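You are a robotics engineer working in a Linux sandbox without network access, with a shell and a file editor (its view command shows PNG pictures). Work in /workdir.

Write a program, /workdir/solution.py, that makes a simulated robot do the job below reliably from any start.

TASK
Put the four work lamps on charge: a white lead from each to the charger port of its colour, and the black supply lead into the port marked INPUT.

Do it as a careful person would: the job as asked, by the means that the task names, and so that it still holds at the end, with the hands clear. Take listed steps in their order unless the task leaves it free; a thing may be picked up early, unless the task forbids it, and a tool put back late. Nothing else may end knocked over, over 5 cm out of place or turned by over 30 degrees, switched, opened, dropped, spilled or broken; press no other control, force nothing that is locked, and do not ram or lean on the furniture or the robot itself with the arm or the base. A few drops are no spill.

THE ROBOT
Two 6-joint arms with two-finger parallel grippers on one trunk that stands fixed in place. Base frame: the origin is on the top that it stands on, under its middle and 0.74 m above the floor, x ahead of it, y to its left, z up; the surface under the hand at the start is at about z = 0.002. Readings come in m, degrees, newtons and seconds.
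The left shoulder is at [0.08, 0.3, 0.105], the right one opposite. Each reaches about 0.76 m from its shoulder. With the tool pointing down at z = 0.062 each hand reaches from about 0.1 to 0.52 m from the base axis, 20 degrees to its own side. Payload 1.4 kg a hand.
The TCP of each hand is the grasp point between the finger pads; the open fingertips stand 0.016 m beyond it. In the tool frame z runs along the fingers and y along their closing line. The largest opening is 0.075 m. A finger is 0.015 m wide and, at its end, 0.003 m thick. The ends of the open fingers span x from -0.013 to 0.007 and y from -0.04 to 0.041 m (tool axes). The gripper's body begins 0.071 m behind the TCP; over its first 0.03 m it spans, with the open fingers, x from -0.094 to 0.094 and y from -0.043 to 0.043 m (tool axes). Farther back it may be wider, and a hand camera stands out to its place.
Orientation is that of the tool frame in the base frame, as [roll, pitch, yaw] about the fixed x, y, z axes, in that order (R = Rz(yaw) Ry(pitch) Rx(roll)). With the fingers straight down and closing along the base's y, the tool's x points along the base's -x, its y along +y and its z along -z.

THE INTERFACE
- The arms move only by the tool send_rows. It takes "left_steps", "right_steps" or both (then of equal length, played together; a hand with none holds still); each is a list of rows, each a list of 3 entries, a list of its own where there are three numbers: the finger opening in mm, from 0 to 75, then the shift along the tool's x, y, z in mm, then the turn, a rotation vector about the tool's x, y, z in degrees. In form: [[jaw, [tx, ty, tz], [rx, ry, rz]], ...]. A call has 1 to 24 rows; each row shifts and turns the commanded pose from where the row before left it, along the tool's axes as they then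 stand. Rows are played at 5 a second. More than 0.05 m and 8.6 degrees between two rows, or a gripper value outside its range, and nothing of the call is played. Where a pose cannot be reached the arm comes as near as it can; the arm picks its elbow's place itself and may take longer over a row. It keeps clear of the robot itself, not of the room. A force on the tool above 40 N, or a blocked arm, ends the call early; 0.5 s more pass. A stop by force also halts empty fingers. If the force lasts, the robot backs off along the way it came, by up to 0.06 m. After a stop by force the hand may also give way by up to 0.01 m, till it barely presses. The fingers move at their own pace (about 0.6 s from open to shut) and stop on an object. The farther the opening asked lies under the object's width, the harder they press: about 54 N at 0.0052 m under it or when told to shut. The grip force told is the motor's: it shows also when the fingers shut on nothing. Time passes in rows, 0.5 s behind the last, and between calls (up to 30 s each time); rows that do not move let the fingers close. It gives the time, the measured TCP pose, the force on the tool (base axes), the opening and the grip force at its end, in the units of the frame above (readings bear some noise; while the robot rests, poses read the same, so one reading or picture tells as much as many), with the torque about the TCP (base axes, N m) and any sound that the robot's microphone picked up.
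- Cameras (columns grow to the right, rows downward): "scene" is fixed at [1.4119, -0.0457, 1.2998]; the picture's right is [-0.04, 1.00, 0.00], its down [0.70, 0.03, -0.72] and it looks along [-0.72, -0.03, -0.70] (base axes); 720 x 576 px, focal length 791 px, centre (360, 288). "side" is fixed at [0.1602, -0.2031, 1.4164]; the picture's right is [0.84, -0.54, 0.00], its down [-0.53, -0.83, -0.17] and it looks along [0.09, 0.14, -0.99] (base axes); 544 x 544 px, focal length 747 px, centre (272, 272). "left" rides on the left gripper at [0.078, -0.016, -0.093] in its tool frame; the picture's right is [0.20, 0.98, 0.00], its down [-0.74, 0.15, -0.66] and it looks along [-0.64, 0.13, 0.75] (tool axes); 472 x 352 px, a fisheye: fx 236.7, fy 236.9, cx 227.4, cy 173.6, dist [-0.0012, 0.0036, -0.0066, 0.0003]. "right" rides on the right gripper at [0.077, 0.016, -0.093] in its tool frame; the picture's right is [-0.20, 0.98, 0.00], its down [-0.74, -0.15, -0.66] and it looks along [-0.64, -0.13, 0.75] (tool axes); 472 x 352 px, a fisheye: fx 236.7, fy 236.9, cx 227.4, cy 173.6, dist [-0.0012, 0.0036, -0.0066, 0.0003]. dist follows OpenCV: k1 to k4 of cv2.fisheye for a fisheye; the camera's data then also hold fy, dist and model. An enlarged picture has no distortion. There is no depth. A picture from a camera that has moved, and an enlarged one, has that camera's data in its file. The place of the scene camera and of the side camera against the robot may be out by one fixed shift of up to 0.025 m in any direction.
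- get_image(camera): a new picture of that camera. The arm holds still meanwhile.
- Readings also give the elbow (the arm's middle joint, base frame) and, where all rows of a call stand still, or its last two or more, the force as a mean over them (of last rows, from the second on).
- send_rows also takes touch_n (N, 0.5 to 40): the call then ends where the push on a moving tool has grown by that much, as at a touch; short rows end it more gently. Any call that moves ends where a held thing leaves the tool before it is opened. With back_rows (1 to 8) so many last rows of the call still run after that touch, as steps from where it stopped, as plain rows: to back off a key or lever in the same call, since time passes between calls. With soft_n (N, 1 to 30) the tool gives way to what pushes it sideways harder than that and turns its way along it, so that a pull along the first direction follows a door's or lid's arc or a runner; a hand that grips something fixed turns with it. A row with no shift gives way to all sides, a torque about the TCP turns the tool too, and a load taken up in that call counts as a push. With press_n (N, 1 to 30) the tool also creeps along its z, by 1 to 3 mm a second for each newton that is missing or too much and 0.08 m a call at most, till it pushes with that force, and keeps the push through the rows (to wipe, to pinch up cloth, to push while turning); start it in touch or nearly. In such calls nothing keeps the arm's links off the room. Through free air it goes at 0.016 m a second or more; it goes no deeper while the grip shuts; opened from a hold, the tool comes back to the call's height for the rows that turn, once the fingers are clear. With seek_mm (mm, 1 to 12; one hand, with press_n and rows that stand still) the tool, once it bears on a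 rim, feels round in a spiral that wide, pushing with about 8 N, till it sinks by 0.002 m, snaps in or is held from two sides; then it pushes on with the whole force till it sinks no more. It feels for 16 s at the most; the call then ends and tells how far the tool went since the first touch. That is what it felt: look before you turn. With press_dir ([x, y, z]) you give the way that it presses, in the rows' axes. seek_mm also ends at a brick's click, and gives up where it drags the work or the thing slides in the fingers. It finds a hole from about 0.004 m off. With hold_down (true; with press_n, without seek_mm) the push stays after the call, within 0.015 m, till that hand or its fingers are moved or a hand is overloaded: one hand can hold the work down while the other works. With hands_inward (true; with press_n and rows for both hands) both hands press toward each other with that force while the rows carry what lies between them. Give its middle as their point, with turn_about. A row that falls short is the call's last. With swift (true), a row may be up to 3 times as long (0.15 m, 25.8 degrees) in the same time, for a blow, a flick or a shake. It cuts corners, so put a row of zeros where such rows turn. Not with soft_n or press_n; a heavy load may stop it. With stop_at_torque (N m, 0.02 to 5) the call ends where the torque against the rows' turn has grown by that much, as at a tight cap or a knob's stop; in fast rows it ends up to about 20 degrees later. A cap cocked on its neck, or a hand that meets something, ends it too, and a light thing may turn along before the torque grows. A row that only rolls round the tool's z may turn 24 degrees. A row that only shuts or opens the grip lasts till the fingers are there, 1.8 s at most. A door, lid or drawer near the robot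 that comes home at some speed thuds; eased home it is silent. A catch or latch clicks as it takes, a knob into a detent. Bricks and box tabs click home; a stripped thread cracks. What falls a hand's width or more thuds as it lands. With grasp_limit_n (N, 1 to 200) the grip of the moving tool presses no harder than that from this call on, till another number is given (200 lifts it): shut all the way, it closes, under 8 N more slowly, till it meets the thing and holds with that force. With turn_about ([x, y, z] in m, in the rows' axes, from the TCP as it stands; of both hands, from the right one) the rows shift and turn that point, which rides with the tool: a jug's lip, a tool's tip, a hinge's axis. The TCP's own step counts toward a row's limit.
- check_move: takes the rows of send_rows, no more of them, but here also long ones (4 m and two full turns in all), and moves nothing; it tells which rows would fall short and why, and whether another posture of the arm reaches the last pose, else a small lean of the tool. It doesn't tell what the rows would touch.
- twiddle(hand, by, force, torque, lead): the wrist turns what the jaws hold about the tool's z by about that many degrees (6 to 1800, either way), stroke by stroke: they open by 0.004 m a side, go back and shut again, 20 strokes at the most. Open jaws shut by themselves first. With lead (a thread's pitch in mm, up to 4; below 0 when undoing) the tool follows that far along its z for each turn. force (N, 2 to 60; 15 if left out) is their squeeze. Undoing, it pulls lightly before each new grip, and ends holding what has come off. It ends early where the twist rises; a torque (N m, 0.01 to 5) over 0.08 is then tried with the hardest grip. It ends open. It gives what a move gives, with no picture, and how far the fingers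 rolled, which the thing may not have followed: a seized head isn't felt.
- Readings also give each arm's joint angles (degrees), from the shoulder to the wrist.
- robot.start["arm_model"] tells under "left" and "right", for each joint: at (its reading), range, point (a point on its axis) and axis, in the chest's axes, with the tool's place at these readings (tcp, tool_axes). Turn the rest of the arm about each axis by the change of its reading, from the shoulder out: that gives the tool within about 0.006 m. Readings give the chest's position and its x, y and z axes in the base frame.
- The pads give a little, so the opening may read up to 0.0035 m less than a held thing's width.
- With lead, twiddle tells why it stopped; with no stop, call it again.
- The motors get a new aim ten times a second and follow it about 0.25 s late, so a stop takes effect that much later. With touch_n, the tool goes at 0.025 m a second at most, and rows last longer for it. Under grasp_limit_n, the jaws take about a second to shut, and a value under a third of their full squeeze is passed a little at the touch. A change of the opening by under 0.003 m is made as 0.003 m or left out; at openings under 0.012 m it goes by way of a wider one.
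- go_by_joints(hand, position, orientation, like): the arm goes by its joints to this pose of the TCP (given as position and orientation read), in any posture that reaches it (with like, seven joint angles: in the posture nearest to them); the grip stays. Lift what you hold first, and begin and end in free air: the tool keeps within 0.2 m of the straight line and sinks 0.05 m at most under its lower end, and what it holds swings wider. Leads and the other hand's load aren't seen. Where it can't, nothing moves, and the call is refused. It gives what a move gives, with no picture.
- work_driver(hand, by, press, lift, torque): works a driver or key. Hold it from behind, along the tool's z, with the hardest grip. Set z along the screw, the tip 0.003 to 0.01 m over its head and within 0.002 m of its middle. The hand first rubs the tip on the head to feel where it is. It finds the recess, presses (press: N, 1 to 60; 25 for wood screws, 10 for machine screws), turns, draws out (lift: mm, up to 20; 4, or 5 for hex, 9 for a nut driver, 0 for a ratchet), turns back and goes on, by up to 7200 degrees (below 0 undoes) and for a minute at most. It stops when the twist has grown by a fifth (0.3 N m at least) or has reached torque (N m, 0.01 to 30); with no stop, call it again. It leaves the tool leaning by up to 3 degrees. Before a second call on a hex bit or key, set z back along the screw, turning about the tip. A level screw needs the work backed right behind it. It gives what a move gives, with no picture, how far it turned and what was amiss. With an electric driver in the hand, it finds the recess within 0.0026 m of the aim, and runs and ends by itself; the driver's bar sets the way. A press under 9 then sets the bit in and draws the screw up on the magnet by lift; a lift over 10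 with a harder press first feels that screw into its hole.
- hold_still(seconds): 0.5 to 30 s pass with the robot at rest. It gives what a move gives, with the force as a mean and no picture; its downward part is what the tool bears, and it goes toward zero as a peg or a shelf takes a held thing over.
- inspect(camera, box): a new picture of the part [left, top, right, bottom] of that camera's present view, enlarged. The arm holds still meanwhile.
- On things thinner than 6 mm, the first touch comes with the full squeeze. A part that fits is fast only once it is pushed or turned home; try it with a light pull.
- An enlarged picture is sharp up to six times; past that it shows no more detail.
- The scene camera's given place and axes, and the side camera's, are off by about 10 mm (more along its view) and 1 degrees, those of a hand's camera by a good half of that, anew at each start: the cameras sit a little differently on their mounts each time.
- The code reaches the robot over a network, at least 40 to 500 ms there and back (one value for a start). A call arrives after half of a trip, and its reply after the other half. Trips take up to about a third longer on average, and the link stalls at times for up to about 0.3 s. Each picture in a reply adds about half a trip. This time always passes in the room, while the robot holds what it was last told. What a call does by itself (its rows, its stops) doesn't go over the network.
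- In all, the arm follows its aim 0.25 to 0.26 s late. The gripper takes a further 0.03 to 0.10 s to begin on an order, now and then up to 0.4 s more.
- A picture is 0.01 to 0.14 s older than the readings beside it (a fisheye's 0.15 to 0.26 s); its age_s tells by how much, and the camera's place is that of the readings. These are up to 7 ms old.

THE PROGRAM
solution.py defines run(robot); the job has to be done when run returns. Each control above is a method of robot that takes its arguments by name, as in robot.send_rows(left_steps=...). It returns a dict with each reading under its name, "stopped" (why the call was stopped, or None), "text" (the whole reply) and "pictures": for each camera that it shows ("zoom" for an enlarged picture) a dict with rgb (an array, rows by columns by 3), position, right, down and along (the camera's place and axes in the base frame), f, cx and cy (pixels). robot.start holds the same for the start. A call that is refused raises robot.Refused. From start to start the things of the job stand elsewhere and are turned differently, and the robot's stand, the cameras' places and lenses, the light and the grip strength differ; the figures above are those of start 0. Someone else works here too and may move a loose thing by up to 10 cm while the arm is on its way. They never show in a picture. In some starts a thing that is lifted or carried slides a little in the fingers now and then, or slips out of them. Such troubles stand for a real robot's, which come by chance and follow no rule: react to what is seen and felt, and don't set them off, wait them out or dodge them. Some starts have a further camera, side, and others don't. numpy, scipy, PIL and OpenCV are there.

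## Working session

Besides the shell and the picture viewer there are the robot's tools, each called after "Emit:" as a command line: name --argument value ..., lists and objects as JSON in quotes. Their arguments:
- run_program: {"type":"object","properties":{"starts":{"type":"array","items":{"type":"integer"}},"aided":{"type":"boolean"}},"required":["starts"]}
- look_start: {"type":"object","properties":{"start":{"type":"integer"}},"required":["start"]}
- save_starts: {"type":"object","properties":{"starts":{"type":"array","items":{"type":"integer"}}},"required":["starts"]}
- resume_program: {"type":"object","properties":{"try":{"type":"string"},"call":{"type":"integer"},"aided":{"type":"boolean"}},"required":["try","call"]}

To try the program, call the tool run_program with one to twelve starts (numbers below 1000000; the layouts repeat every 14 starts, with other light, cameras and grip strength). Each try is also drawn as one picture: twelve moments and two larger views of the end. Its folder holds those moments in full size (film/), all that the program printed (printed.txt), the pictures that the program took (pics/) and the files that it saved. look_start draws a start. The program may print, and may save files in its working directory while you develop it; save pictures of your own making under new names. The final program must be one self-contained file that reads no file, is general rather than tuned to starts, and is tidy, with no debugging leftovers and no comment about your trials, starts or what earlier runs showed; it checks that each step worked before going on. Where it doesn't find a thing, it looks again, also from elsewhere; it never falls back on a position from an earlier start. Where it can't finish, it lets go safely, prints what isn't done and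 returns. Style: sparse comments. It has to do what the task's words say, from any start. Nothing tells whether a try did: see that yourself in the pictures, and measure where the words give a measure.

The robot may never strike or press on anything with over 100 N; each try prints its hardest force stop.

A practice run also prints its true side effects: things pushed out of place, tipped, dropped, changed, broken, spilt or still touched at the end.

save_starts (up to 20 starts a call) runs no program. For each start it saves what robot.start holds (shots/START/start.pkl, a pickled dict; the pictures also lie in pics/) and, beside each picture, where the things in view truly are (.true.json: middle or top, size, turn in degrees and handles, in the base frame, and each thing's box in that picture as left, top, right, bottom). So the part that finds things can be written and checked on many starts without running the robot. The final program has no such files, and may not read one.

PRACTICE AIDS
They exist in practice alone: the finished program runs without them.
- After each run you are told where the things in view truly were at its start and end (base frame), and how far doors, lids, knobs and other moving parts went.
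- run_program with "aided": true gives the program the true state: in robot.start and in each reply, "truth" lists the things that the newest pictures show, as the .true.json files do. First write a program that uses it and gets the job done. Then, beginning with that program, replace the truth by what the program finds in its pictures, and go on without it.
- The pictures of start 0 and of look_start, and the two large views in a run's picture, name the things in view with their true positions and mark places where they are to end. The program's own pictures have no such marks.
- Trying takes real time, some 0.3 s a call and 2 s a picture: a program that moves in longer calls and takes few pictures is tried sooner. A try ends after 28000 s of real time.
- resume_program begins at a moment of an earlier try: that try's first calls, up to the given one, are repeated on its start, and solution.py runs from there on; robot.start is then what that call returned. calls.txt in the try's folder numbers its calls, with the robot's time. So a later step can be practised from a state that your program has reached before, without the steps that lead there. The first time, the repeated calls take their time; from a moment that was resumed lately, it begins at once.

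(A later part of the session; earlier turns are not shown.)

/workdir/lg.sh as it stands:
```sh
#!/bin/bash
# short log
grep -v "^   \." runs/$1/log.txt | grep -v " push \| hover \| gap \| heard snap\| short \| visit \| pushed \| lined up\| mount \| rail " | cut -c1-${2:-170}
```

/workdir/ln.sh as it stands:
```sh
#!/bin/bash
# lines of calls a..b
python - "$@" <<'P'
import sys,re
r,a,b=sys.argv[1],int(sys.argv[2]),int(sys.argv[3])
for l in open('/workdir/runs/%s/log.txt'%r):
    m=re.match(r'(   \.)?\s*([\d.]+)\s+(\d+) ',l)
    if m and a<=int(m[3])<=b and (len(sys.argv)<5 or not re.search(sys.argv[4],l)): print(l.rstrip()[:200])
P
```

View /workdir/v/a.png

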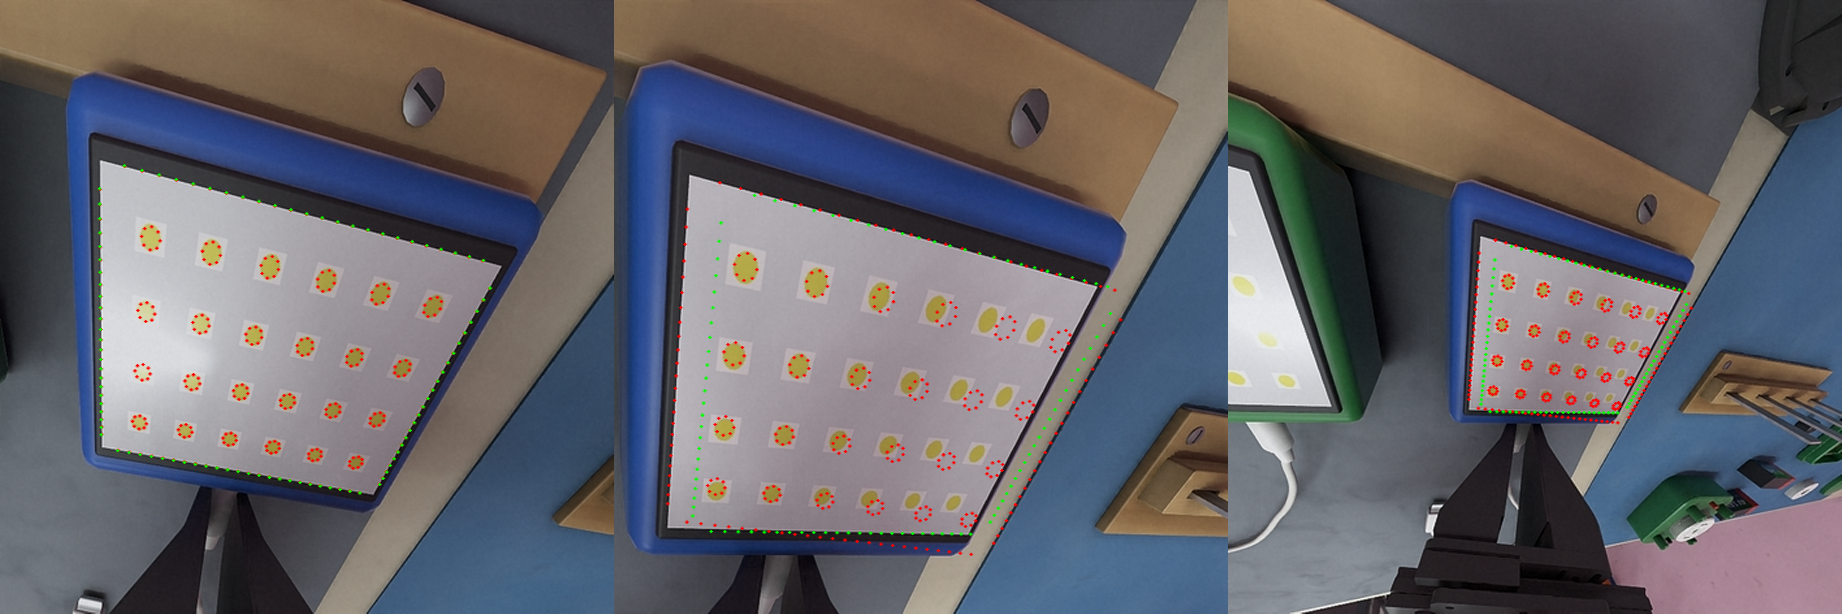

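```bash
cd /workdir && ./ln.sh 026_start54 298 345 "pic |trim"; ./ln.sh 026_start40 336 347 "pic |trim"; echo; ./lg.sh 026_start32 | grep -v " snug " | cut -c1-130
```

```text
 380.7 299 seated green lamp 9.51 1
 380.7 299 SERVE green port
   . 383.0 300 move left [233.45  82.24 100.  ] err [-0.35  0.76  2.11] [-0.12 -0.6   0.17  0.   -0.12 -0.12] [ 6.87 -3.51 -0.04  3.29  0.25  0.97]
 383.0 301 visit green (188 86 54, 6)
   . 386.5 302 move left [398.  294.6 115.5] err [0.5  0.6  0.98] [-0.1   0.03 -0.29  0.16  0.08  0.29] [-44.56  16.86 -24.72   7.8   -0.56 -44.36]
   . 389.8 303 move right [377.97  -2.29  82.  ] err [-0.97  3.09 -0.51] [ 0.32  0.13 -0.12 -0.25 -0.21 -0.05] [ 38.23  20.13 -23.65   0.55  -0.61  38.96]
 389.8 304 refind flat (344 -2 6, 179) -> (343 -10 6, 173) 0.704
   . 393.1 305 move right [360.31 -11.9   37.18] err [ 1.19 -0.5   2.41] [-0.09 -0.01 -0.57  0.48  0.17  0.05] [-0.37 -2.86 15.63 -8.61 -0.12  6.11]
 393.1 306 hover [-0.22 -0.21 -0.17 20.59  1.24 31.92] 7.87 0.992 -0.335
   . 396.2 307 move right [357.87 -10.65  25.57] err [ 0.33 -0.85 -1.48] [-0.16 -0.01  0.37 -0.33 -0.11 -0.08] [ 0.53 -0.29  3.66 -3.54  0.11  0.35]
 396.2 307 snug [ 0.33 -0.85  5.02]
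   . 399.1 309 move right [357.87 -10.65  14.07] err [-0.47 -1.25  6.02] [-0.05 -0.58 -0.39  0.94  0.1  -0.06] [ 0.13  0.35  1.65 -2.17  0.12  0.05]
 400.3 310 gap 15.1 [1.4 0.8 2.1] [-3.77 -1.35  0.12]
   . 402.8 311 move right [357.87 -10.65  74.07] err [-7.27 -3.25 -1.18] [ 0.1  -0.09  0.78  1.09 -0.53 -0.17] [  0.02  -0.1  -12.47  12.13   0.55   0.16]
 402.8 312 hold flat [-0.11  2.67 -0.29  4.75 -0.01  2.67] 0.988 15.1
   . 404.6 313 move right [350.6 -13.9  82. ] err [-6.9  -4.2  -0.41] [ 0.03 -0.07  0.65  1.32 -0.41 -0.26] [ 0.    0.23 -2.47  2.24  0.    0.  ]
   . 407.1 314 move right [ 273.92 -150.9    82.  ] err [-4.42 29.   -2.31] [ 1.56  0.63  0.18 -2.99 -6.36  2.14] [ -9.34 -35.47  50.44 -19.1    1.46 -16.09]
   . 409.3 316 move right [ 278.82 -153.74   36.4 ] err [-7.92 26.04  6.85] [ 1.66 -0.79 -0.36 -0.74 -5.96  2.42] [-2.94  5.45  4.29 -4.58  5.52 -3.7 ]
 409.3 316 TROUBLE serve a cord holds the plug back serve/insert
   . 412.2 318 move right [ 270.5 -124.2   82. ] err [-0.5   6.2   1.15] [ 0.02 -0.38  0.33 -1.03 -1.92  0.06] [ 0.   -2.13 -6.3   8.43 -0.    0.  ]
   . 415.5 320 move right [385.   -11.13 100.  ] err [-40.9   -1.37  -5.75] [ 1.68  0.38  2.31  5.63 -4.35  0.01] [  7.11  33.06 -53.95  15.19   9.93   6.34]
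 415.5 321 lay [350.   -11.13] [330.   -51.13] 0.0894
 415.5 322 REFUSED go_by_joints it found no way there; nothing moved
   . 418.3 323 move right [330.   -51.09  33.12] err [-0.1  -4.71 -0.47] [-0.26 -0.07  0.27  0.42  0.66 -0.06] [ -1.07 -10.67  30.83 -21.48   4.84   0.78]
   . 420.0 324 move right [330.   -51.09  18.12] err [-0.9  -5.31  2.83] [-0.14 -0.06 -0.44  1.53  0.86 -0.24] [ 0.26  0.89  1.92 -3.44 -0.66  0.06]
   . 423.5 326 move right [329.7 -59.4  82. ] err [-0.7  -1.5  -0.35] [-0.1  -0.37  0.65 -0.29  0.01 -0.1 ] [  0.    -2.1  -10.64  12.74  -0.    -0.  ]
 426.2 328 SERVE green port
   . 429.4 329 move right [ 398.3 -294.4  122.8] err [-0.5  -2.2   0.75] [-0.32 -0.25  0.17 -0.05  0.   -0.39] [-36.77  -4.66  -1.52   3.8   -0.85 -36.34]
   . 432.4 330 move left [232.57  86.17 100.  ] err [-1.57 -1.77 -0.02] [ 0.16  0.19 -0.13  0.06 -0.57 -0.14] [ 44.2  -17.07  25.86  -8.27   0.27  43.61]
 432.4 331 visit green (188 87 54, 6)
   . 435.9 332 move left [398.  294.6 115.5] err [ 0.2  -0.2   1.16] [ 0.17  0.1  -0.4   0.33  0.29  0.06] [-44.19  16.83 -25.46   8.07   0.4  -43.67]
   . 439.0 333 move right [347.   -51.13  82.  ] err [-3.7   1.73  0.65] [ 0.41 -0.45  0.61 -0.13 -0.28  0.18] [36.13  8.46 -3.73 -4.25 -0.58 35.97]
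 439.0 334 refind flat (313 -51 7, 180) -> (306 -72 7, -162) 0.716
   . 442.6 335 move right [322.45 -66.42  38.72] err [-0.85  0.82 -1.27] [ 0.11  0.31 -0.12  0.11 -0.1   0.33] [  1.78  -3.61  15.88 -12.18   0.17 -16.46]
 442.6 336 hover [-0.32 -0.48 -0.49 18.04 -0.26 27.71] 9.85 0.992 0.135
   . 445.2 337 move right [320.46 -66.1   27.69] err [ 0.44  1.3  -0.14] [ 0.06  0.11 -0.16 -0.09 -0.02  0.37] [ 0.17 -0.15  2.41 -2.71  0.15 -0.33]
 445.2 337 snug [0.44 1.3  6.36]
   . 448.1 339 move right [320.46 -66.1   16.19] err [0.34 0.3  4.36] [ 0.01 -0.33 -0.55  0.72 -0.   -0.08] [-0.08  0.63  1.72 -2.24 -0.07 -0.39]
 449.4 340 gap 15.1 [-2.5 -1.8  0.6] [ 0.24  0.5  -0.64]
   . 451.6 341 move right [320.46 -66.1   76.19] err [ 0.74  0.1  -0.54] [-0.11  0.29 -0.28  0.12 -0.11 -0.1 ] [ 0.01 -2.36 -9.23 11.69  0.13  0.11]
 451.6 342 hold flat [-0.15  0.03  0.43  0.12 -0.04  0.02] 1 15.1
   . 454.2 343 move right [ 273.66 -153.74   82.  ] err [0.14 1.44 1.75] [ 0.19 -0.51  0.07 -0.27 -0.17 -0.24] [ -9.3  -21.49  27.19  -5.99   0.45   9.44]
   . 456.2 345 move right [ 273.57 -151.25   39.28] err [-0.57 -0.15 -3.55] [ 0.13  0.71  0.1  -0.19  0.2   0.23] [-0.05  2.99  6.92 -9.33 -0.24  0.84]
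   . 393.2 336 move left [398.1 294.8 115.7] err [-0.5   1.8  -0.37] [-0.27 -0.31  0.5  -0.36  0.11  0.12] [-44.28  17.1  -25.19   7.75  -0.83 -44.09]
   . 396.4 337 move right [377.5   -1.35  82.  ] err [-1.4   2.15  0.54] [ 0.26 -0.19  0.21 -0.27 -0.2  -0.03] [ 38.48  20.62 -23.92   0.5   -0.61  39.14]
 396.4 338 refind flat (344 -1 5, 179) -> (343 -9 6, 173) 0.698
   . 399.6 339 move right [359.92 -11.6   37.29] err [-2.92 -1.4  -3.45] [ 0.05 -0.21  1.25 -0.54 -0.14  0.03] [-0.39 -2.72 15.57 -8.7  -0.11  6.35]
 399.6 340 hover [-0.41 -0.77  0.12 15.53  1.86 26.22] 7.92 0.992 -0.358
   . 402.3 341 move right [358.24 -11.45  25.62] err [-0.14 -0.65  0.02] [-0.01 -0.07  0.11 -0.02  0.08 -0.29] [ 0.19 -0.09  1.87 -2.5   0.38  0.3 ]
 402.3 341 snug [-0.14 -0.65  6.52]
   . 405.1 343 move right [358.24 -11.45  14.12] err [0.96 0.15 6.92] [-0.07 -0.32 -1.07  1.13 -0.06 -0.27] [ 0.06  0.48  1.81 -2.32 -0.07  0.25]
 406.5 344 gap 14.8 [5.1 2.9 4.3] [0.96 1.05 2.22]
   . 408.9 345 move right [358.24 -11.45  74.12] err [ 0.06 -1.25 -3.78] [-0.18  0.56  0.02  0.07 -0.16 -0.29] [  0.06  -0.37 -11.34  12.2    0.26   0.26]
 408.9 346 hold flat [ 0.42 -3.27 -0.59  2.39 -0.07 -1.95] 1 14.8
   . 410.6 347 move right [358.3 -12.7  82. ] err [-0.6  -1.1   0.34] [-0.05 -0.17  0.23  0.07  0.   -0.15] [ 0.    0.32 -3.2   2.89  0.    0.  ]

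  23.1  14 charger (203 -205 54, -3) ['red', 'green', 'yellow', 'blue']
  26.8  16 lamp yellow (191 -373 54, -4)
  26.8  16 lamp red (180 -481 54, -3)
  38.7  21 lamp green (214 -12 54, -0)
  46.5  25 lamp blue (89 89 54, -6)
 175.9  74 pair [44, 49, 41, 49]
 175.9  74 plug flat (304 -6 8, 179) 0.975 (301 31 6, 180)
 175.9  74 plug flat (316 -296 6, 146) 0.943 (290 -351 6, 149)
 175.9  74 plug flat (316 -431 6, 153) 0.939 (290 -478 6, 161)
 175.9  74 plug flat (232 67 6, -163) 0.919 (211 121 6, -163)
 175.9  74 plug round (290 -478 6, 161) 0.93 (316 -431 6, 153)
 175.9  74 plug round (211 121 6, -163) 0.909 (232 67 6, -163)
 175.9  74 plug round (301 31 6, 180) 0.895 (304 -6 8, 179)
 175.9  74 plug round (290 -351 6, 149) 0.867 (316 -296 6, 146)
 175.9  74 plug black (274 -160 6, 173) 0.839 
 181.6  76 refind round (211 121 6, -163) -> (208 115 4, -163) 0.902
 203.4  88 lay [330.   123.04] [330.   133.04] 0.02
 214.0  94 refind flat (232 67 6, -163) -> (229 64 4, -161) 0.926
 236.0 106 lay [360.    73.04] [360.    73.04] 0
 251.7 116 over lamp 0.013 [ -0.04  -0.31  -0.14   0.7    0.32 -40.92]
 254.3 118 over lamp 0.013 [  0.07   0.45  -0.13  -0.07   0.42 -20.97]
 257.2 120 astride [ 0.07  0.15 -0.13  0.17  0.35 -1.67] [-13.18  -0.38   2.62] [-0.5 -1.3  0. ]
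 262.8 123 carried (204 101 122, -0) [ 0.02 -0.08 -0.01  0.42 -0.    0.04] [ 1.  -0.8 -3.1] 0.0698
 289.2 136 SERVE INPUT
 298.5 141 refind black (274 -160 6, 173) -> (286 -170 1, 177) 0.655
 318.1 151 lay [ 310.   -176.96] [ 310.   -176.96] 0
 334.3 161 refind black (293 -177 7, 180) -> (285 -169 2, -178) 0.719
 356.0 172 hold black [ 0.26  0.15 -0.15 -1.71  0.06 -0.77] 0.937 8.5
 361.1 176 hold black [ 0.2   0.17 -0.02 -1.7   0.02 -0.7 ] 0.848 8.5
 388.1 202 STOPPED right stopped in row 5 (right hand): the arm was blocked; the commanded pose is now the measured one [] [ 0.3 -
 406.2 218 seated INPUT 8.34 1
 406.2 218 SERVE yellow lamp
 413.5 222 refind round (290 -351 6, 149) -> (290 -348 6, 149) 0.897
 428.5 230 hold round [-0.27 -0.03 -0.29 -1.09  0.12 -0.28] 0.863 8.5
 434.3 234 hold round [-0.31  0.02 -0.19 -1.06  0.03 -0.16] 0.912 8.5
 494.1 294 seated yellow lamp 9.2 1
 494.1 294 SERVE yellow port
 500.4 298 refind flat (316 -296 6, 146) -> (317 -299 5, 148) 0.968
 516.3 307 hold flat [-0.63 -0.21  0.12 -0.4   0.01 -0.39] 1 15
 523.8 312 hold flat [-0.46  0.05 -0.07 -0.53  0.04 -0.53] 0.986 15
 560.2 347 seated yellow port 9.26 1
 560.2 347 SERVE red lamp
 568.2 351 refind round (290 -478 6, 161) -> (291 -477 6, 160) 0.903
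 584.5 360 hold round [-0.32 -0.2  -0.14  0.1   0.09 -0.21] 0.952 8.5
 591.4 365 hold round [-0.31 -0.37 -0.22  0.1   0.07 -0.23] 0.831 8.5
 631.1 402 seated red lamp 9.52 1
 631.1 402 SERVE red port
 637.4 406 refind flat (316 -431 6, 153) -> (319 -429 4, 158) 0.965
 651.5 414 hold flat [-0.48 -0.6  -0.03 -0.26  0.03 -0.4 ] 0.919 15
 659.4 419 hold flat [-0.23 -0.42 -0.1  -0.33  0.05 -0.46] 0.973 15
 696.4 456 seated red port 4.12 1
 700.5 459 seated red port 3.97 1
 741.1 514 STOPPED right stopped in row 3 (right hand): the arm was blocked (hand on something outside); the commanded pose is now
 745.2 518 STOPPED right stopped in row 7 (right hand): the arm was blocked (hand on something outside); the commanded pose is now
 757.0 544 STOPPED right stopped in row 7 (right hand): the arm was blocked (hand on something outside); the commanded pose is now
 761.1 548 STOPPED right stopped in row 7 (right hand): the arm was blocked (hand on something outside); the commanded pose is now
 776.6 573 seated red port 5.79 1
 779.8 576 seated red port 5.54 1
 836.2 664 STOPPED right stopped in row 3 (right hand): the arm was blocked (hand on something outside); the commanded pose is now
 854.2 689 seated red port 7.15 1
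 857.2 692 seated red port 6.88 1
 910.4 760 seated red port 9.1 1
 910.4 760 SERVE blue lamp
 921.8 765 refind round (313 133 7, 180) -> (289 124 8, 176) 0.958
 939.1 775 hold round [-0.23  0.23  0.07 -0.3   0.02  0.59] 0.841 8.5
 944.2 779 hold round [-0.34  0.13  0.07 -0.35  0.02  0.48] 0.963 8.5
 989.5 822 seated blue lamp 9.62 1
 989.5 822 SERVE green lamp
1001.2 827 refind flat (304 -6 8, 179) -> (299 -11 7, -180) 0.821
1021.0 838 lay [310.   -66.96] [ 310.   -106.96] 0.08
1035.9 845 refind round (301 31 6, 180) -> (299 32 5, 166) 0.874
1053.2 855 hold round [-0.09  0.53  0.12 -1.59  0.04  0.17] 0.924 8.5
1060.1 860 hold round [-0.14  0.53  0.12 -1.67  0.01  0.06] 0.833 8.5
1103.1 900 seated green lamp 9.7 1
1103.1 900 SERVE green port
1113.7 905 refind flat (293 -107 7, 180) -> (295 -106 8, -177) 0.836
1128.0 913 hold flat [-0.98 -1.41 -0.21  1.55  0.03 -0.18] 0.987 15
1133.7 917 hold flat [-0.66 -1.39 -0.09  1.55  0.05 -0.21] 0.935 15
1172.7 955 seated green port 9.37 1
1172.7 955 SERVE blue port
1183.6 960 refind flat (343 73 7, 180) -> (341 75 6, -180) 0.895
1204.8 972 lay [320.    23.04] [320.    23.04] 0
1220.1 979 refind flat (303 23 7, 180) -> (299 38 9, -179) 0.871
1238.5 989 hold flat [ 0.13  2.14 -0.28  1.12  0.02 -0.46] 0.987 15
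1244.8 993 hold flat [ 0.42  2.19 -0.09  1.07  0.06 -0.61] 0.949 15
1289.0 1037 seated blue port 9.37 1
1299.5 1043 seated blue lamp 9.59 1
1305.8 1048 seated green lamp 9.69 1
1313.9 1052 seated blue port 9.34 1
1316.9 1055 seated yellow port 9.19 1
1320.1 1058 seated INPUT 8.23 1
1323.4 1061 seated green port 9.31 1
1326.6 1064 seated red port 9.02 1
1332.7 1069 seated yellow lamp 9.23 1
1338.9 1074 seated red lamp 9.32 1
1343.5 1075 END []
```

```bash
cd /workdir && ./ln.sh 026_start32 425 762 "pic |trim| tip | move " | cut -c1-175
```

```text
 667.3 426 lined up [-2.01  0.15  0.34]
 672.8 431 push 5 [0. 0. 0.] [2.4  0.46 0.14] [ 0.6 -0.1  0.8]
 675.3 434 push 5 [0. 0. 0.] [2.44 0.48 0.19] [5.  0.8 2.5]
 677.7 437 push 8 [0. 0. 0.] [2.5  0.42 0.19] [6.  1.3 2.8]
 680.1 440 push 11 [0. 0. 0.] [3.78 0.24 0.23] [8.8 1.2 0.8]
 682.8 443 push 14 [0. 0. 0.] [3.9  0.26 0.26] [14.   2.3 -0.3]
 682.8 444 short right hand would fall short: row 1, 2 (row 1: the arm would meet the robot's body; short by 0.006 m and 1.0 degrees; no clear posture reaches the last pose fr
 685.5 447 push 16 [0. 0. 0.] [4.07 0.24 0.26] [15.6 -0.4 -0.3]
 696.4 456 seated red port 4.12 1
 700.5 459 seated red port 3.97 1
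 717.0 472 push 8 [0. 0. 0.] [ 4.46  0.68 -2.7 ] [12.1 -1.6 -0.9]
 719.5 475 push 11 [0. 0. 0.] [ 4.52  0.71 -2.75] [11.9 -2.8 -1.1]
 721.9 478 push 14 [0. 0. 0.] [ 4.56  0.71 -2.79] [15.8 -1.6 -2.4]
 724.4 481 push 17 [0. 0. 0.] [ 4.77  0.7  -2.9 ] [15.9 -1.9 -3. ]
 724.4 482 short right hand would fall short: row 1, 2 (row 1: the arm would meet the robot's body; short by 0.005 m and 1.0 degrees; no clear posture reaches the last pose fr
 727.4 485 push 18 [0. 0. 0.] [ 5.16  0.67 -3.  ] [19.  -1.3 -2. ]
 727.4 486 short right hand would fall short: row 1, 2 (row 1: the arm would meet the robot's body; short by 0.015 m and 4.0 degrees; no clear posture reaches the last pose fr
 730.3 489 push 18 [0.   0.   0.04] [ 5.36  0.68 -2.99] [20.  -1.6 -2.7]
 730.3 490 short right hand would fall short: row 1, 2, 3 (row 1: the arm would meet the robot's body; short by 0.011 m and 3.0 degrees; no clear posture reaches the last pose
 730.3 491 short right hand would fall short: row 1, 2 (row 1: the arm would meet the robot's body; short by 0.007 m and 3.0 degrees; no clear posture reaches the last pose fr
 730.3 492 short right hand would fall short: row 1, 2, 3 (row 1: the arm would meet the robot's body; short by 0.011 m and 3.0 degrees; no clear posture reaches the last pose
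 730.3 493 short right hand would fall short: row 1, 2 (row 1: the arm would meet the robot's body; short by 0.006 m and 2.0 degrees; no clear posture reaches the last pose fr
 730.3 494 short right hand would fall short: row 1, 2 (row 1: the arm would meet the robot's body; short by 0.028 m and 5.0 degrees; no clear posture reaches the last pose fr
 730.3 495 short right hand would fall short: row 1, 2 (row 1: the arm would meet the robot's body; short by 0.009 m and 1.0 degrees; no clear posture reaches the last pose fr
 730.3 496 short right hand would fall short: row 1, 2, 3 (row 1: the arm would meet the robot's body; short by 0.012 m and 3.0 degrees; no clear posture reaches the last pose
 730.3 497 short right hand would fall short: row 1, 2 (row 1: the arm would meet the robot's body; short by 0.007 m and 2.0 degrees; no clear posture reaches the last pose fr
 730.3 498 short right hand would fall short: row 1, 2, 3 (row 1: the arm would meet the robot's body; short by 0.01 m and 3.0 degrees; no clear posture reaches the last pose 
 730.3 499 short right hand would fall short: row 1, 2 (row 1: the arm would meet the robot's body; short by 0.004 m and 2.0 degrees; no clear posture reaches the last pose fr
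 730.3 500 short right hand would fall short: row 1, 2, 3 (row 1: the arm would meet the robot's body; short by 0.011 m and 3.0 degrees; no clear posture reaches the last pose
 730.3 501 short right hand would fall short: row 1, 2 (row 1: the arm would meet the robot's body; short by 0.005 m and 2.0 degrees; no clear posture reaches the last pose fr
 730.3 502 short right hand would fall short: row 1, 2, 3 (row 1: the arm would meet the robot's body; short by 0.011 m and 3.0 degrees; no clear posture reaches the last pose
 730.3 503 short right hand would fall short: row 1, 2 (row 1: the arm would meet the robot's body; short by 0.006 m and 2.0 degrees; no clear posture reaches the last pose fr
 730.3 504 short right hand would fall short: row 1, 2, 3 (row 1: the arm would meet the robot's body; short by 0.011 m and 3.0 degrees; no clear posture reaches the last pose
 730.3 505 short right hand would fall short: row 1, 2 (row 1: the arm would meet the robot's body; short by 0.006 m and 2.0 degrees; no clear posture reaches the last pose fr
 730.3 506 short right hand would fall short: row 1, 2, 3 (row 1: the arm would meet the robot's body; short by 0.011 m and 3.0 degrees; no clear posture reaches the last pose
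 730.3 507 short right hand would fall short: row 1, 2 (row 1: the arm would meet the robot's body; short by 0.006 m and 2.0 degrees; no clear posture reaches the last pose fr
 730.3 508 short right hand would fall short: row 1, 2, 3 (row 1: the arm would meet the robot's body; short by 0.011 m and 3.0 degrees; no clear posture reaches the last pose
 730.3 509 short right hand would fall short: row 1, 2 (row 1: the arm would meet the robot's body; short by 0.006 m and 2.0 degrees; no clear posture reaches the last pose fr
 730.3 510 short right hand would fall short: row 1, 2, 3 (row 1: the arm would meet the robot's body; short by 0.011 m and 3.0 degrees; no clear posture reaches the last pose
 730.3 511 short right hand would fall short: row 1, 2 (row 1: the arm would meet the robot's body; short by 0.016 m and 4.0 degrees; no clear posture reaches the last pose fr
 730.3 512 short right hand would fall short: row 1, 2 (row 1: the arm would meet the robot's body; short by 0.006 m and 2.0 degrees; no clear posture reaches the last pose fr
 741.1 514 STOPPED right stopped in row 3 (right hand): the arm was blocked (hand on something outside); the commanded pose is now the measured one [] [ 1.3 -0.1  0.1] 0.0082
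 741.1 515 push 18 [0. 0. 0.] [ 5.58  0.63 -3.16] [ 1.3 -0.1  0.1]
 741.1 516 short right hand would fall short: row 6, 7 (row 6: the arm would meet the robot's body; short by 0.015 m and 4.0 degrees; no clear posture reaches the last pose fr
 745.2 518 STOPPED right stopped in row 7 (right hand): the arm was blocked (hand on something outside); the commanded pose is now the measured one [] [ 1.7 -0.6 -0.3] 0.0082
 745.2 519 push 18 [0.   0.   0.04] [ 5.69  0.6  -3.4 ] [ 1.7 -0.6 -0.3]
 745.2 520 short right hand would fall short: row 6, 7 (row 6: the arm would meet the robot's body; short by 0.026 m and 7.0 degrees; no clear posture reaches the last pose fr
 745.2 521 short right hand would fall short: row 5, 6 (row 5: the arm would meet the robot's body; short by 0.006 m and 1.0 degrees; no clear posture reaches the last pose fr
 745.2 522 short right hand would fall short: row 6, 7 (row 6: the arm would meet the robot's body; short by 0.025 m and 6.0 degrees; no clear posture reaches the last pose fr
 745.2 523 short right hand would fall short: row 5, 6 (row 5: the arm would meet the robot's body; short by 0.006 m and 1.0 degrees; no clear posture reaches the last pose fr
 745.2 524 short right hand would fall short: row 6, 7 (row 6: the arm would meet the robot's body; short by 0.026 m and 6.0 degrees; no clear posture reaches the last pose fr
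 745.2 525 short right hand would fall short: row 5, 6 (row 5: the arm would meet the robot's body; short by 0.007 m and 2.0 degrees; no clear posture reaches the last pose fr
 745.2 526 short right hand would fall short: row 6, 7 (row 6: the arm would meet the robot's body; short by 0.026 m and 6.0 degrees; no clear posture reaches the last pose fr
 745.2 527 short right hand would fall short: row 5, 6 (row 5: the arm would meet the robot's body; short by 0.007 m and 2.0 degrees; no clear posture reaches the last pose fr
 745.2 528 short right hand would fall short: row 6, 7 (row 6: the arm would meet the robot's body; short by 0.023 m and 6.0 degrees; no clear posture reaches the last pose fr
 745.2 529 short right hand would fall short: row 5, 6 (row 5: the arm would meet the robot's body; short by 0.003 m and 1.0 degrees; no clear posture reaches the last pose fr
 745.2 530 short right hand would fall short: row 6, 7 (row 6: the arm would meet the robot's body; short by 0.024 m and 6.0 degrees; no clear posture reaches the last pose fr
 745.2 531 short right hand would fall short: row 5, 6 (row 5: the arm would meet the robot's body; short by 0.004 m and 1.0 degrees; no clear posture reaches the last pose fr
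 745.2 532 short right hand would fall short: row 6, 7 (row 6: the arm would meet the robot's body; short by 0.024 m and 6.0 degrees; no clear posture reaches the last pose fr
 745.2 533 short right hand would fall short: row 5, 6 (row 5: the arm would meet the robot's body; short by 0.006 m and 1.0 degrees; no clear posture reaches the last pose fr
 745.2 534 short right hand would fall short: row 6, 7 (row 6: the arm would meet the robot's body; short by 0.025 m and 6.0 degrees; no clear posture reaches the last pose fr
 745.2 535 short right hand would fall short: row 5, 6 (row 5: the arm would meet the robot's body; short by 0.006 m and 1.0 degrees; no clear posture reaches the last pose fr
 745.2 536 short right hand would fall short: row 6, 7 (row 6: the arm would meet the robot's body; short by 0.025 m and 6.0 degrees; no clear posture reaches the last pose fr
 745.2 537 short right hand would fall short: row 5, 6 (row 5: the arm would meet the robot's body; short by 0.006 m and 1.0 degrees; no clear posture reaches the last pose fr
 745.2 538 short right hand would fall short: row 6, 7 (row 6: the arm would meet the robot's body; short by 0.025 m and 6.0 degrees; no clear posture reaches the last pose fr
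 745.2 539 short right hand would fall short: row 5, 6 (row 5: the arm would meet the robot's body; short by 0.006 m and 1.0 degrees; no clear posture reaches the last pose fr
 745.2 540 short right hand would fall short: row 6, 7 (row 6: the arm would meet the robot's body; short by 0.025 m and 6.0 degrees; no clear posture reaches the last pose fr
 745.2 541 short right hand would fall short: row 6, 7 (row 6: the arm would meet the robot's body; short by 0.015 m and 4.0 degrees; no clear posture reaches the last pose fr
 745.2 542 short right hand would fall short: row 5, 6 (row 5: the arm would meet the robot's body; short by 0.006 m and 1.0 degrees; no clear posture reaches the last pose fr
 757.0 544 STOPPED right stopped in row 7 (right hand): the arm was blocked (hand on something outside); the commanded pose is now the measured one [] [0.9 0.2 0.6] 0.0082
 757.0 545 push 18 [0. 0. 0.] [ 5.72  0.61 -3.68] [0.9 0.2 0.6]
 757.0 546 short right hand would fall short: row 6, 7 (row 6: the arm would meet the robot's body; short by 0.015 m and 4.0 degrees; no clear posture reaches the last pose fr
 761.1 548 STOPPED right stopped in row 7 (right hand): the arm was blocked (hand on something outside); the commanded pose is now the measured one [] [ 2.  -0.3  0.8] 0.0082
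 761.1 549 push 18 [0.   0.   0.04] [ 5.79  0.59 -3.68] [ 2.  -0.3  0.8]
 761.1 550 short right hand would fall short: row 6, 7 (row 6: the arm would meet the robot's body; short by 0.026 m and 7.0 degrees; no clear posture reaches the last pose fr
 761.1 551 short right hand would fall short: row 5, 6 (row 5: the arm would meet the robot's body; short by 0.006 m and 1.0 degrees; no clear posture reaches the last pose fr
 761.1 552 short right hand would fall short: row 6, 7 (row 6: the arm would meet the robot's body; short by 0.025 m and 6.0 degrees; no clear posture reaches the last pose fr
 761.1 553 short right hand would fall short: row 5, 6 (row 5: the arm would meet the robot's body; short by 0.006 m and 1.0 degrees; no clear posture reaches the last pose fr
 761.1 554 short right hand would fall short: row 6, 7 (row 6: the arm would meet the robot's body; short by 0.026 m and 6.0 degrees; no clear posture reaches the last pose fr
 761.1 555 short right hand would fall short: row 5, 6 (row 5: the arm would meet the robot's body; short by 0.008 m and 2.0 degrees; no clear posture reaches the last pose fr
 761.1 556 short right hand would fall short: row 6, 7 (row 6: the arm would meet the robot's body; short by 0.026 m and 6.0 degrees; no clear posture reaches the last pose fr
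 761.1 557 short right hand would fall short: row 5, 6 (row 5: the arm would meet the robot's body; short by 0.007 m and 2.0 degrees; no clear posture reaches the last pose fr
 761.1 558 short right hand would fall short: row 6, 7 (row 6: the arm would meet the robot's body; short by 0.023 m and 6.0 degrees; no clear posture reaches the last pose fr
 761.1 559 short right hand would fall short: row 5, 6 (row 5: the arm would meet the robot's body; short by 0.003 m and 1.0 degrees; no clear posture reaches the last pose fr
 761.1 560 short right hand would fall short: row 6, 7 (row 6: the arm would meet the robot's body; short by 0.024 m and 6.0 degrees; no clear posture reaches the last pose fr
 761.1 561 short right hand would fall short: row 5, 6 (row 5: the arm would meet the robot's body; short by 0.004 m and 1.0 degrees; no clear posture reaches the last pose fr
 761.1 562 short right hand would fall short: row 6, 7 (row 6: the arm would meet the robot's body; short by 0.024 m and 6.0 degrees; no clear posture reaches the last pose fr
 761.1 563 short right hand would fall short: row 5, 6 (row 5: the arm would meet the robot's body; short by 0.004 m and 1.0 degrees; no clear posture reaches the last pose fr
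 761.1 564 short right hand would fall short: row 6, 7 (row 6: the arm would meet the robot's body; short by 0.024 m and 6.0 degrees; no clear posture reaches the last pose fr
 761.1 565 short right hand would fall short: row 5, 6 (row 5: the arm would meet the robot's body; short by 0.006 m and 1.0 degrees; no clear posture reaches the last pose fr
 776.6 573 seated red port 5.79 1
 779.8 576 seated red port 5.54 1
 796.2 589 push 8 [0. 0. 0.] [5.47 0.92 0.95] [ 7.  -0.5 -1.8]
 798.6 592 push 8 [0. 0. 0.] [5.58 0.9  0.8 ] [12.3 -1.   0.4]
 801.0 595 push 11 [0. 0. 0.] [5.58 1.   0.65] [15.  -0.1 -0.2]
 803.6 598 push 14 [0. 0. 0.] [5.63 1.1  0.48] [15.1  1.3  1.2]
 806.0 601 push 17 [0. 0. 0.] [5.65 1.11 0.51] [18.3  0.4 -1. ]
 806.0 602 short right hand would fall short: row 1, 2 (row 1: the arm would meet the robot's body; short by 0.008 m and 2.0 degrees; no clear posture reaches the last pose fr
 808.9 605 push 18 [0. 0. 0.] [5.77 0.94 0.74] [21.1 -0.9 -0.8]
 808.9 606 short right hand would fall short: row 1, 2 (row 1: the arm would meet the robot's body; short by 0.019 m and 5.0 degrees; no clear posture reaches the last pose fr
 811.7 609 push 18 [0.   0.   0.04] [5.97 0.99 0.75] [18.3 -2.3 -0.9]
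 811.7 610 short right hand would fall short: row 1, 2, 3 (row 1: the arm would meet the robot's body; short by 0.013 m and 3.0 degrees; no clear posture reaches the last pose
 811.7 611 short right hand would fall short: row 1, 2 (row 1: the arm would meet the robot's body; short by 0.008 m and 3.0 degrees; no clear posture reaches the last pose fr
 811.7 612 short right hand would fall short: row 1, 2, 3 (row 1: the arm would meet the robot's body; short by 0.013 m and 3.0 degrees; no clear posture reaches the last pose
< truncated lines 105-108 >
...obot's body; short by 0.013 m and 3.0 degrees; no clear posture reaches the last pose
 811.7 617 short right hand would fall short: row 1, 2 (row 1: the arm would meet the robot's body; short by 0.009 m and 2.0 degrees; no clear posture reaches the last pose fr
 811.7 618 short right hand would fall short: row 1, 2, 3 (row 1: the arm would meet the robot's body; short by 0.012 m and 4.0 degrees; no clear posture reaches the last pose
 811.7 619 short right hand would fall short: row 1, 2 (row 1: the arm would meet the robot's body; short by 0.006 m and 3.0 degrees; no clear posture reaches the last pose fr
 811.7 620 short right hand would fall short: row 1, 2, 3 (row 1: the arm would meet the robot's body; short by 0.012 m and 4.0 degrees; no clear posture reaches the last pose
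 811.7 621 short right hand would fall short: row 1, 2 (row 1: the arm would meet the robot's body; short by 0.007 m and 3.0 degrees; no clear posture reaches the last pose fr
 811.7 622 short right hand would fall short: row 1, 2, 3 (row 1: the arm would meet the robot's body; short by 0.012 m and 3.0 degrees; no clear posture reaches the last pose
 811.7 623 short right hand would fall short: row 1, 2 (row 1: the arm would meet the robot's body; short by 0.007 m and 3.0 degrees; no clear posture reaches the last pose fr
 811.7 624 short right hand would fall short: row 1, 2, 3 (row 1: the arm would meet the robot's body; short by 0.012 m and 3.0 degrees; no clear posture reaches the last pose
 811.7 625 short right hand would fall short: row 1, 2 (row 1: the arm would meet the robot's body; short by 0.008 m and 3.0 degrees; no clear posture reaches the last pose fr
 811.7 626 short right hand would fall short: row 1, 2, 3 (row 1: the arm would meet the robot's body; short by 0.013 m and 3.0 degrees; no clear posture reaches the last pose
 811.7 627 short right hand would fall short: row 1, 2 (row 1: the arm would meet the robot's body; short by 0.008 m and 3.0 degrees; no clear posture reaches the last pose fr
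 811.7 628 short right hand would fall short: row 1, 2, 3 (row 1: the arm would meet the robot's body; short by 0.013 m and 3.0 degrees; no clear posture reaches the last pose
 811.7 629 short right hand would fall short: row 1, 2 (row 1: the arm would meet the robot's body; short by 0.008 m and 3.0 degrees; no clear posture reaches the last pose fr
 811.7 630 short right hand would fall short: row 1, 2, 3 (row 1: the arm would meet the robot's body; short by 0.013 m and 3.0 degrees; no clear posture reaches the last pose
 811.7 631 short right hand would fall short: row 1, 2 (row 1: the arm would meet the robot's body; short by 0.018 m and 5.0 degrees; no clear posture reaches the last pose fr
 811.7 632 short right hand would fall short: row 1, 2 (row 1: the arm would meet the robot's body; short by 0.008 m and 2.0 degrees; no clear posture reaches the last pose fr
 822.5 635 push 18 [0. 0. 0.] [6.23 0.96 0.77] [20.2 -0.8 -1.2]
 822.5 636 short right hand would fall short: row 1, 2 (row 1: the arm would meet the robot's body; short by 0.019 m and 5.0 degrees; no clear posture reaches the last pose fr
 825.3 639 push 18 [0.   0.   0.04] [6.32 0.96 0.79] [18.4 -2.1 -1.5]
 825.3 640 short right hand would fall short: row 1, 2, 3 (row 1: the arm would meet the robot's body; short by 0.013 m and 4.0 degrees; no clear posture reaches the last pose
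 825.3 641 short right hand would fall short: row 1, 2 (row 1: the arm would meet the robot's body; short by 0.009 m and 4.0 degrees; no clear posture reaches the last pose fr
 825.3 642 short right hand would fall short: row 1, 2, 3 (row 1: the arm would meet the robot's body; short by 0.013 m and 4.0 degrees; no clear posture reaches the last pose
 825.3 643 short right hand would fall short: row 1, 2 (row 1: the arm would meet the robot's body; short by 0.009 m and 3.0 degrees; no clear posture reaches the last pose fr
 825.3 644 short right hand would fall short: row 1, 2 (row 1: the arm would meet the robot's body; short by 0.031 m and 6.0 degrees; no clear posture reaches the last pose fr
 825.3 645 short right hand would fall short: row 1, 2 (row 1: the arm would meet the robot's body; short by 0.01 m and 2.0 degrees; no clear posture reaches the last pose fro
 825.3 646 short right hand would fall short: row 1, 2, 3 (row 1: the arm would meet the robot's body; short by 0.014 m and 3.0 degrees; no clear posture reaches the last pose
 825.3 647 short right hand would fall short: row 1, 2 (row 1: the arm would meet the robot's body; short by 0.01 m and 2.0 degrees; no clear posture reaches the last pose fro
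 825.3 648 short right hand would fall short: row 1, 2, 3 (row 1: the arm would meet the robot's body; short by 0.013 m and 4.0 degrees; no clear posture reaches the last pose
 825.3 649 short right hand would fall short: row 1, 2 (row 1: the arm would meet the robot's body; short by 0.007 m and 4.0 degrees; no clear posture reaches the last pose fr
 825.3 650 short right hand would fall short: row 1, 2, 3 (row 1: the arm would meet the robot's body; short by 0.013 m and 4.0 degrees; no clear posture reaches the last pose
 825.3 651 short right hand would fall short: row 1, 2 (row 1: the arm would meet the robot's body; short by 0.007 m and 3.0 degrees; no clear posture reaches the last pose fr
 825.3 652 short right hand would fall short: row 1, 2, 3 (row 1: the arm would meet the robot's body; short by 0.013 m and 4.0 degrees; no clear posture reaches the last pose
 825.3 653 short right hand would fall short: row 1, 2 (row 1: the arm would meet the robot's body; short by 0.008 m and 3.0 degrees; no clear posture reaches the last pose fr
 825.3 654 short right hand would fall short: row 1, 2, 3 (row 1: the arm would meet the robot's body; short by 0.013 m and 3.0 degrees; no clear posture reaches the last pose
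 825.3 655 short right hand would fall short: row 1, 2 (row 1: the arm would meet the robot's body; short by 0.009 m and 3.0 degrees; no clear posture reaches the last pose fr
 825.3 656 short right hand would fall short: row 1, 2, 3 (row 1: the arm would meet the robot's body; short by 0.013 m and 4.0 degrees; no clear posture reaches the last pose
 825.3 657 short right hand would fall short: row 1, 2 (row 1: the arm would meet the robot's body; short by 0.009 m and 3.0 degrees; no clear posture reaches the last pose fr
 825.3 658 short right hand would fall short: row 1, 2, 3 (row 1: the arm would meet the robot's body; short by 0.013 m and 3.0 degrees; no clear posture reaches the last pose
 825.3 659 short right hand would fall short: row 1, 2 (row 1: the arm would meet the robot's body; short by 0.009 m and 3.0 degrees; no clear posture reaches the last pose fr
 825.3 660 short right hand would fall short: row 1, 2, 3 (row 1: the arm would meet the robot's body; short by 0.013 m and 3.0 degrees; no clear posture reaches the last pose
 825.3 661 short right hand would fall short: row 1, 2 (row 1: the arm would meet the robot's body; short by 0.019 m and 5.0 degrees; no clear posture reaches the last pose fr
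 825.3 662 short right hand would fall short: row 1, 2 (row 1: the arm would meet the robot's body; short by 0.009 m and 3.0 degrees; no clear posture reaches the last pose fr
 836.2 664 STOPPED right stopped in row 3 (right hand): the arm was blocked (hand on something outside); the commanded pose is now the measured one [] [ 1.4 -0.4  0.2] 0.0088
 836.2 665 push 18 [0. 0. 0.] [6.75 0.87 0.91] [ 1.4 -0.4  0.2]
 836.2 666 short right hand would fall short: row 6, 7 (row 6: the arm would meet the robot's body; short by 0.018 m and 4.0 degrees; no clear posture reaches the last pose fr
 839.8 669 push 18 [0.   0.   0.04] [6.82 0.93 0.75] [20.2 -3.   1. ]
 839.8 670 short right hand would fall short: row 1, 2, 3 (row 1: the arm would meet the robot's body; short by 0.016 m and 4.0 degrees; no clear posture reaches the last pose
 839.8 671 short right hand would fall short: row 1, 2 (row 1: the arm would meet the robot's body; short by 0.014 m and 5.0 degrees; no clear posture reaches the last pose fr
 839.8 672 short right hand would fall short: row 1, 2, 3 (row 1: the arm would meet the robot's body; short by 0.016 m and 4.0 degrees; no clear posture reaches the last pose
 839.8 673 short right hand would fall short: row 1, 2 (row 1: the arm would meet the robot's body; short by 0.014 m and 4.0 degrees; no clear posture reaches the last pose fr
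 839.8 674 short right hand would fall short: row 1, 2, 3 (row 1: the arm would meet the robot's body; short by 0.017 m and 3.0 degrees; no clear posture reaches the last pose
 839.8 675 short right hand would fall short: row 1, 2 (row 1: the arm would meet the robot's body; short by 0.015 m and 2.0 degrees; no clear posture reaches the last pose fr
 839.8 676 short right hand would fall short: row 1, 2, 3 (row 1: the arm would meet the robot's body; short by 0.016 m and 4.0 degrees; no clear posture reaches the last pose
 839.8 677 short right hand would fall short: row 1, 2 (row 1: the arm would meet the robot's body; short by 0.014 m and 3.0 degrees; no clear posture reaches the last pose fr
 839.8 678 short right hand would fall short: row 1, 2, 3 (row 1: the arm would meet the robot's body; short by 0.015 m and 5.0 degrees; no clear posture reaches the last pose
 839.8 679 short right hand would fall short: row 1, 2 (row 1: the arm would meet the robot's body; short by 0.011 m and 5.0 degrees; no clear posture reaches the last pose fr
 839.8 680 short right hand would fall short: row 1, 2, 3 (row 1: the arm would meet the robot's body; short by 0.015 m and 4.0 degrees; no clear posture reaches the last pose
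 839.8 681 short right hand would fall short: row 1, 2 (row 1: the arm would meet the robot's body; short by 0.012 m and 4.0 degrees; no clear posture reaches the last pose fr
 854.2 689 seated red port 7.15 1
 857.2 692 seated red port 6.88 1
 873.8 705 push 8 [0. 0. 0.] [ 7.01  0.16 -0.46] [ 6.   0.8 -0.6]
 876.2 708 push 8 [0. 0. 0.] [ 7.05  0.17 -0.43] [ 8.8  1.7 -0.2]
 878.7 711 push 11 [0. 0. 0.] [ 7.06  0.17 -0.54] [12.5  0.7 -1.3]
 881.1 714 push 14 [0. 0. 0.] [ 7.14  0.16 -0.6 ] [16.4  0.4 -2.3]
 883.6 717 push 17 [0. 0. 0.] [ 7.19  0.18 -0.69] [17.4  0.5 -3.3]
 883.6 718 short right hand would fall short: row 1, 2 (row 1: the arm would meet the robot's body; short by 0.008 m and 2.0 degrees; no clear posture reaches the last pose fr
 886.4 721 push 18 [0. 0. 0.] [ 7.25  0.15 -0.72] [19.3 -1.1 -3.7]
 886.4 722 short right hand would fall short: row 1, 2 (row 1: the arm would meet the robot's body; short by 0.019 m and 5.0 degrees; no clear posture reaches the last pose fr
 889.2 725 push 18 [0.   0.   0.04] [ 7.52  0.24 -0.75] [20.7 -1.3 -2.3]
 889.2 726 short right hand would fall short: row 1, 2, 3 (row 1: the arm would meet the robot's body; short by 0.014 m and 4.0 degrees; no clear posture reaches the last pose
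 889.2 727 short right hand would fall short: row 1, 2 (row 1: the arm would meet the robot's body; short by 0.009 m and 4.0 degrees; no clear posture reaches the last pose fr
 889.2 728 short right hand would fall short: row 1, 2, 3 (row 1: the arm would meet the robot's body; short by 0.013 m and 4.0 degrees; no clear posture reaches the last pose
 889.2 729 short right hand would fall short: row 1, 2 (row 1: the arm would meet the robot's body; short by 0.009 m and 3.0 degrees; no clear posture reaches the last pose fr
 889.2 730 short right hand would fall short: row 1, 2 (row 1: the arm would meet the robot's body; short by 0.031 m and 6.0 degrees; no clear posture reaches the last pose fr
 889.2 731 short right hand would fall short: row 1, 2 (row 1: the arm would meet the robot's body; short by 0.01 m and 2.0 degrees; no clear posture reaches the last pose fro
 889.2 732 short right hand would fall short: row 1, 2, 3 (row 1: the arm would meet the robot's body; short by 0.014 m and 3.0 degrees; no clear posture reaches the last pose
 889.2 733 short right hand would fall short: row 1, 2 (row 1: the arm would meet the robot's body; short by 0.01 m and 2.0 degrees; no clear posture reaches the last pose fro
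 889.2 734 short right hand would fall short: row 1, 2, 3 (row 1: the arm would meet the robot's body; short by 0.012 m and 4.0 degrees; no clear posture reaches the last pose
 889.2 735 short right hand would fall short: row 1, 2 (row 1: the arm would meet the robot's body; short by 0.007 m and 4.0 degrees; no clear posture reaches the last pose fr
 889.2 736 short right hand would fall short: row 1, 2, 3 (row 1: the arm would meet the robot's body; short by 0.013 m and 4.0 degrees; no clear posture reaches the last pose
 889.2 737 short right hand would fall short: row 1, 2 (row 1: the arm would meet the robot's body; short by 0.007 m and 3.0 degrees; no clear posture reaches the last pose fr
 889.2 738 short right hand would fall short: row 1, 2, 3 (row 1: the arm would meet the robot's body; short by 0.013 m and 4.0 degrees; no clear posture reaches the last pose
 889.2 739 short right hand would fall short: row 1, 2 (row 1: the arm would meet the robot's body; short by 0.009 m and 3.0 degrees; no clear posture reaches the last pose fr
 889.2 740 short right hand would fall short: row 1, 2, 3 (row 1: the arm would meet the robot's body; short by 0.013 m and 3.0 degrees; no clear posture reaches the last pose
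 889.2 741 short right hand would fall short: row 1, 2 (row 1: the arm would meet the robot's body; short by 0.009 m and 3.0 degrees; no clear posture reaches the last pose fr
 889.2 742 short right hand would fall short: row 1, 2, 3 (row 1: the arm would meet the robot's body; short by 0.013 m and 4.0 degrees; no clear posture reaches the last pose
 889.2 743 short right hand would fall short: row 1, 2 (row 1: the arm would meet the robot's body; short by 0.008 m and 3.0 degrees; no clear posture reaches the last pose fr
 889.2 744 short right hand would fall short: row 1, 2, 3 (row 1: the arm would meet the robot's body; short by 0.013 m and 3.0 degrees; no clear posture reaches the last pose
 889.2 745 short right hand would fall short: row 1, 2 (row 1: the arm would meet the robot's body; short by 0.008 m and 3.0 degrees; no clear posture reaches the last pose fr
 889.2 746 short right hand would fall short: row 1, 2, 3 (row 1: the arm would meet the robot's body; short by 0.013 m and 3.0 degrees; no clear posture reaches the last pose
 889.2 747 short right hand would fall short: row 1, 2 (row 1: the arm would meet the robot's body; short by 0.018 m and 5.0 degrees; no clear posture reaches the last pose fr
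 889.2 748 short right hand would fall short: row 1, 2 (row 1: the arm would meet the robot's body; short by 0.009 m and 3.0 degrees; no clear posture reaches the last pose fr
 899.8 750 heard snap
 899.8 751 push 18 [0. 0. 0.] [ 9.02  0.11 -0.62] [19.9 -0.7 -1.1]
 910.4 760 seated red port 9.1 1
 910.4 760 SERVE blue lamp
```

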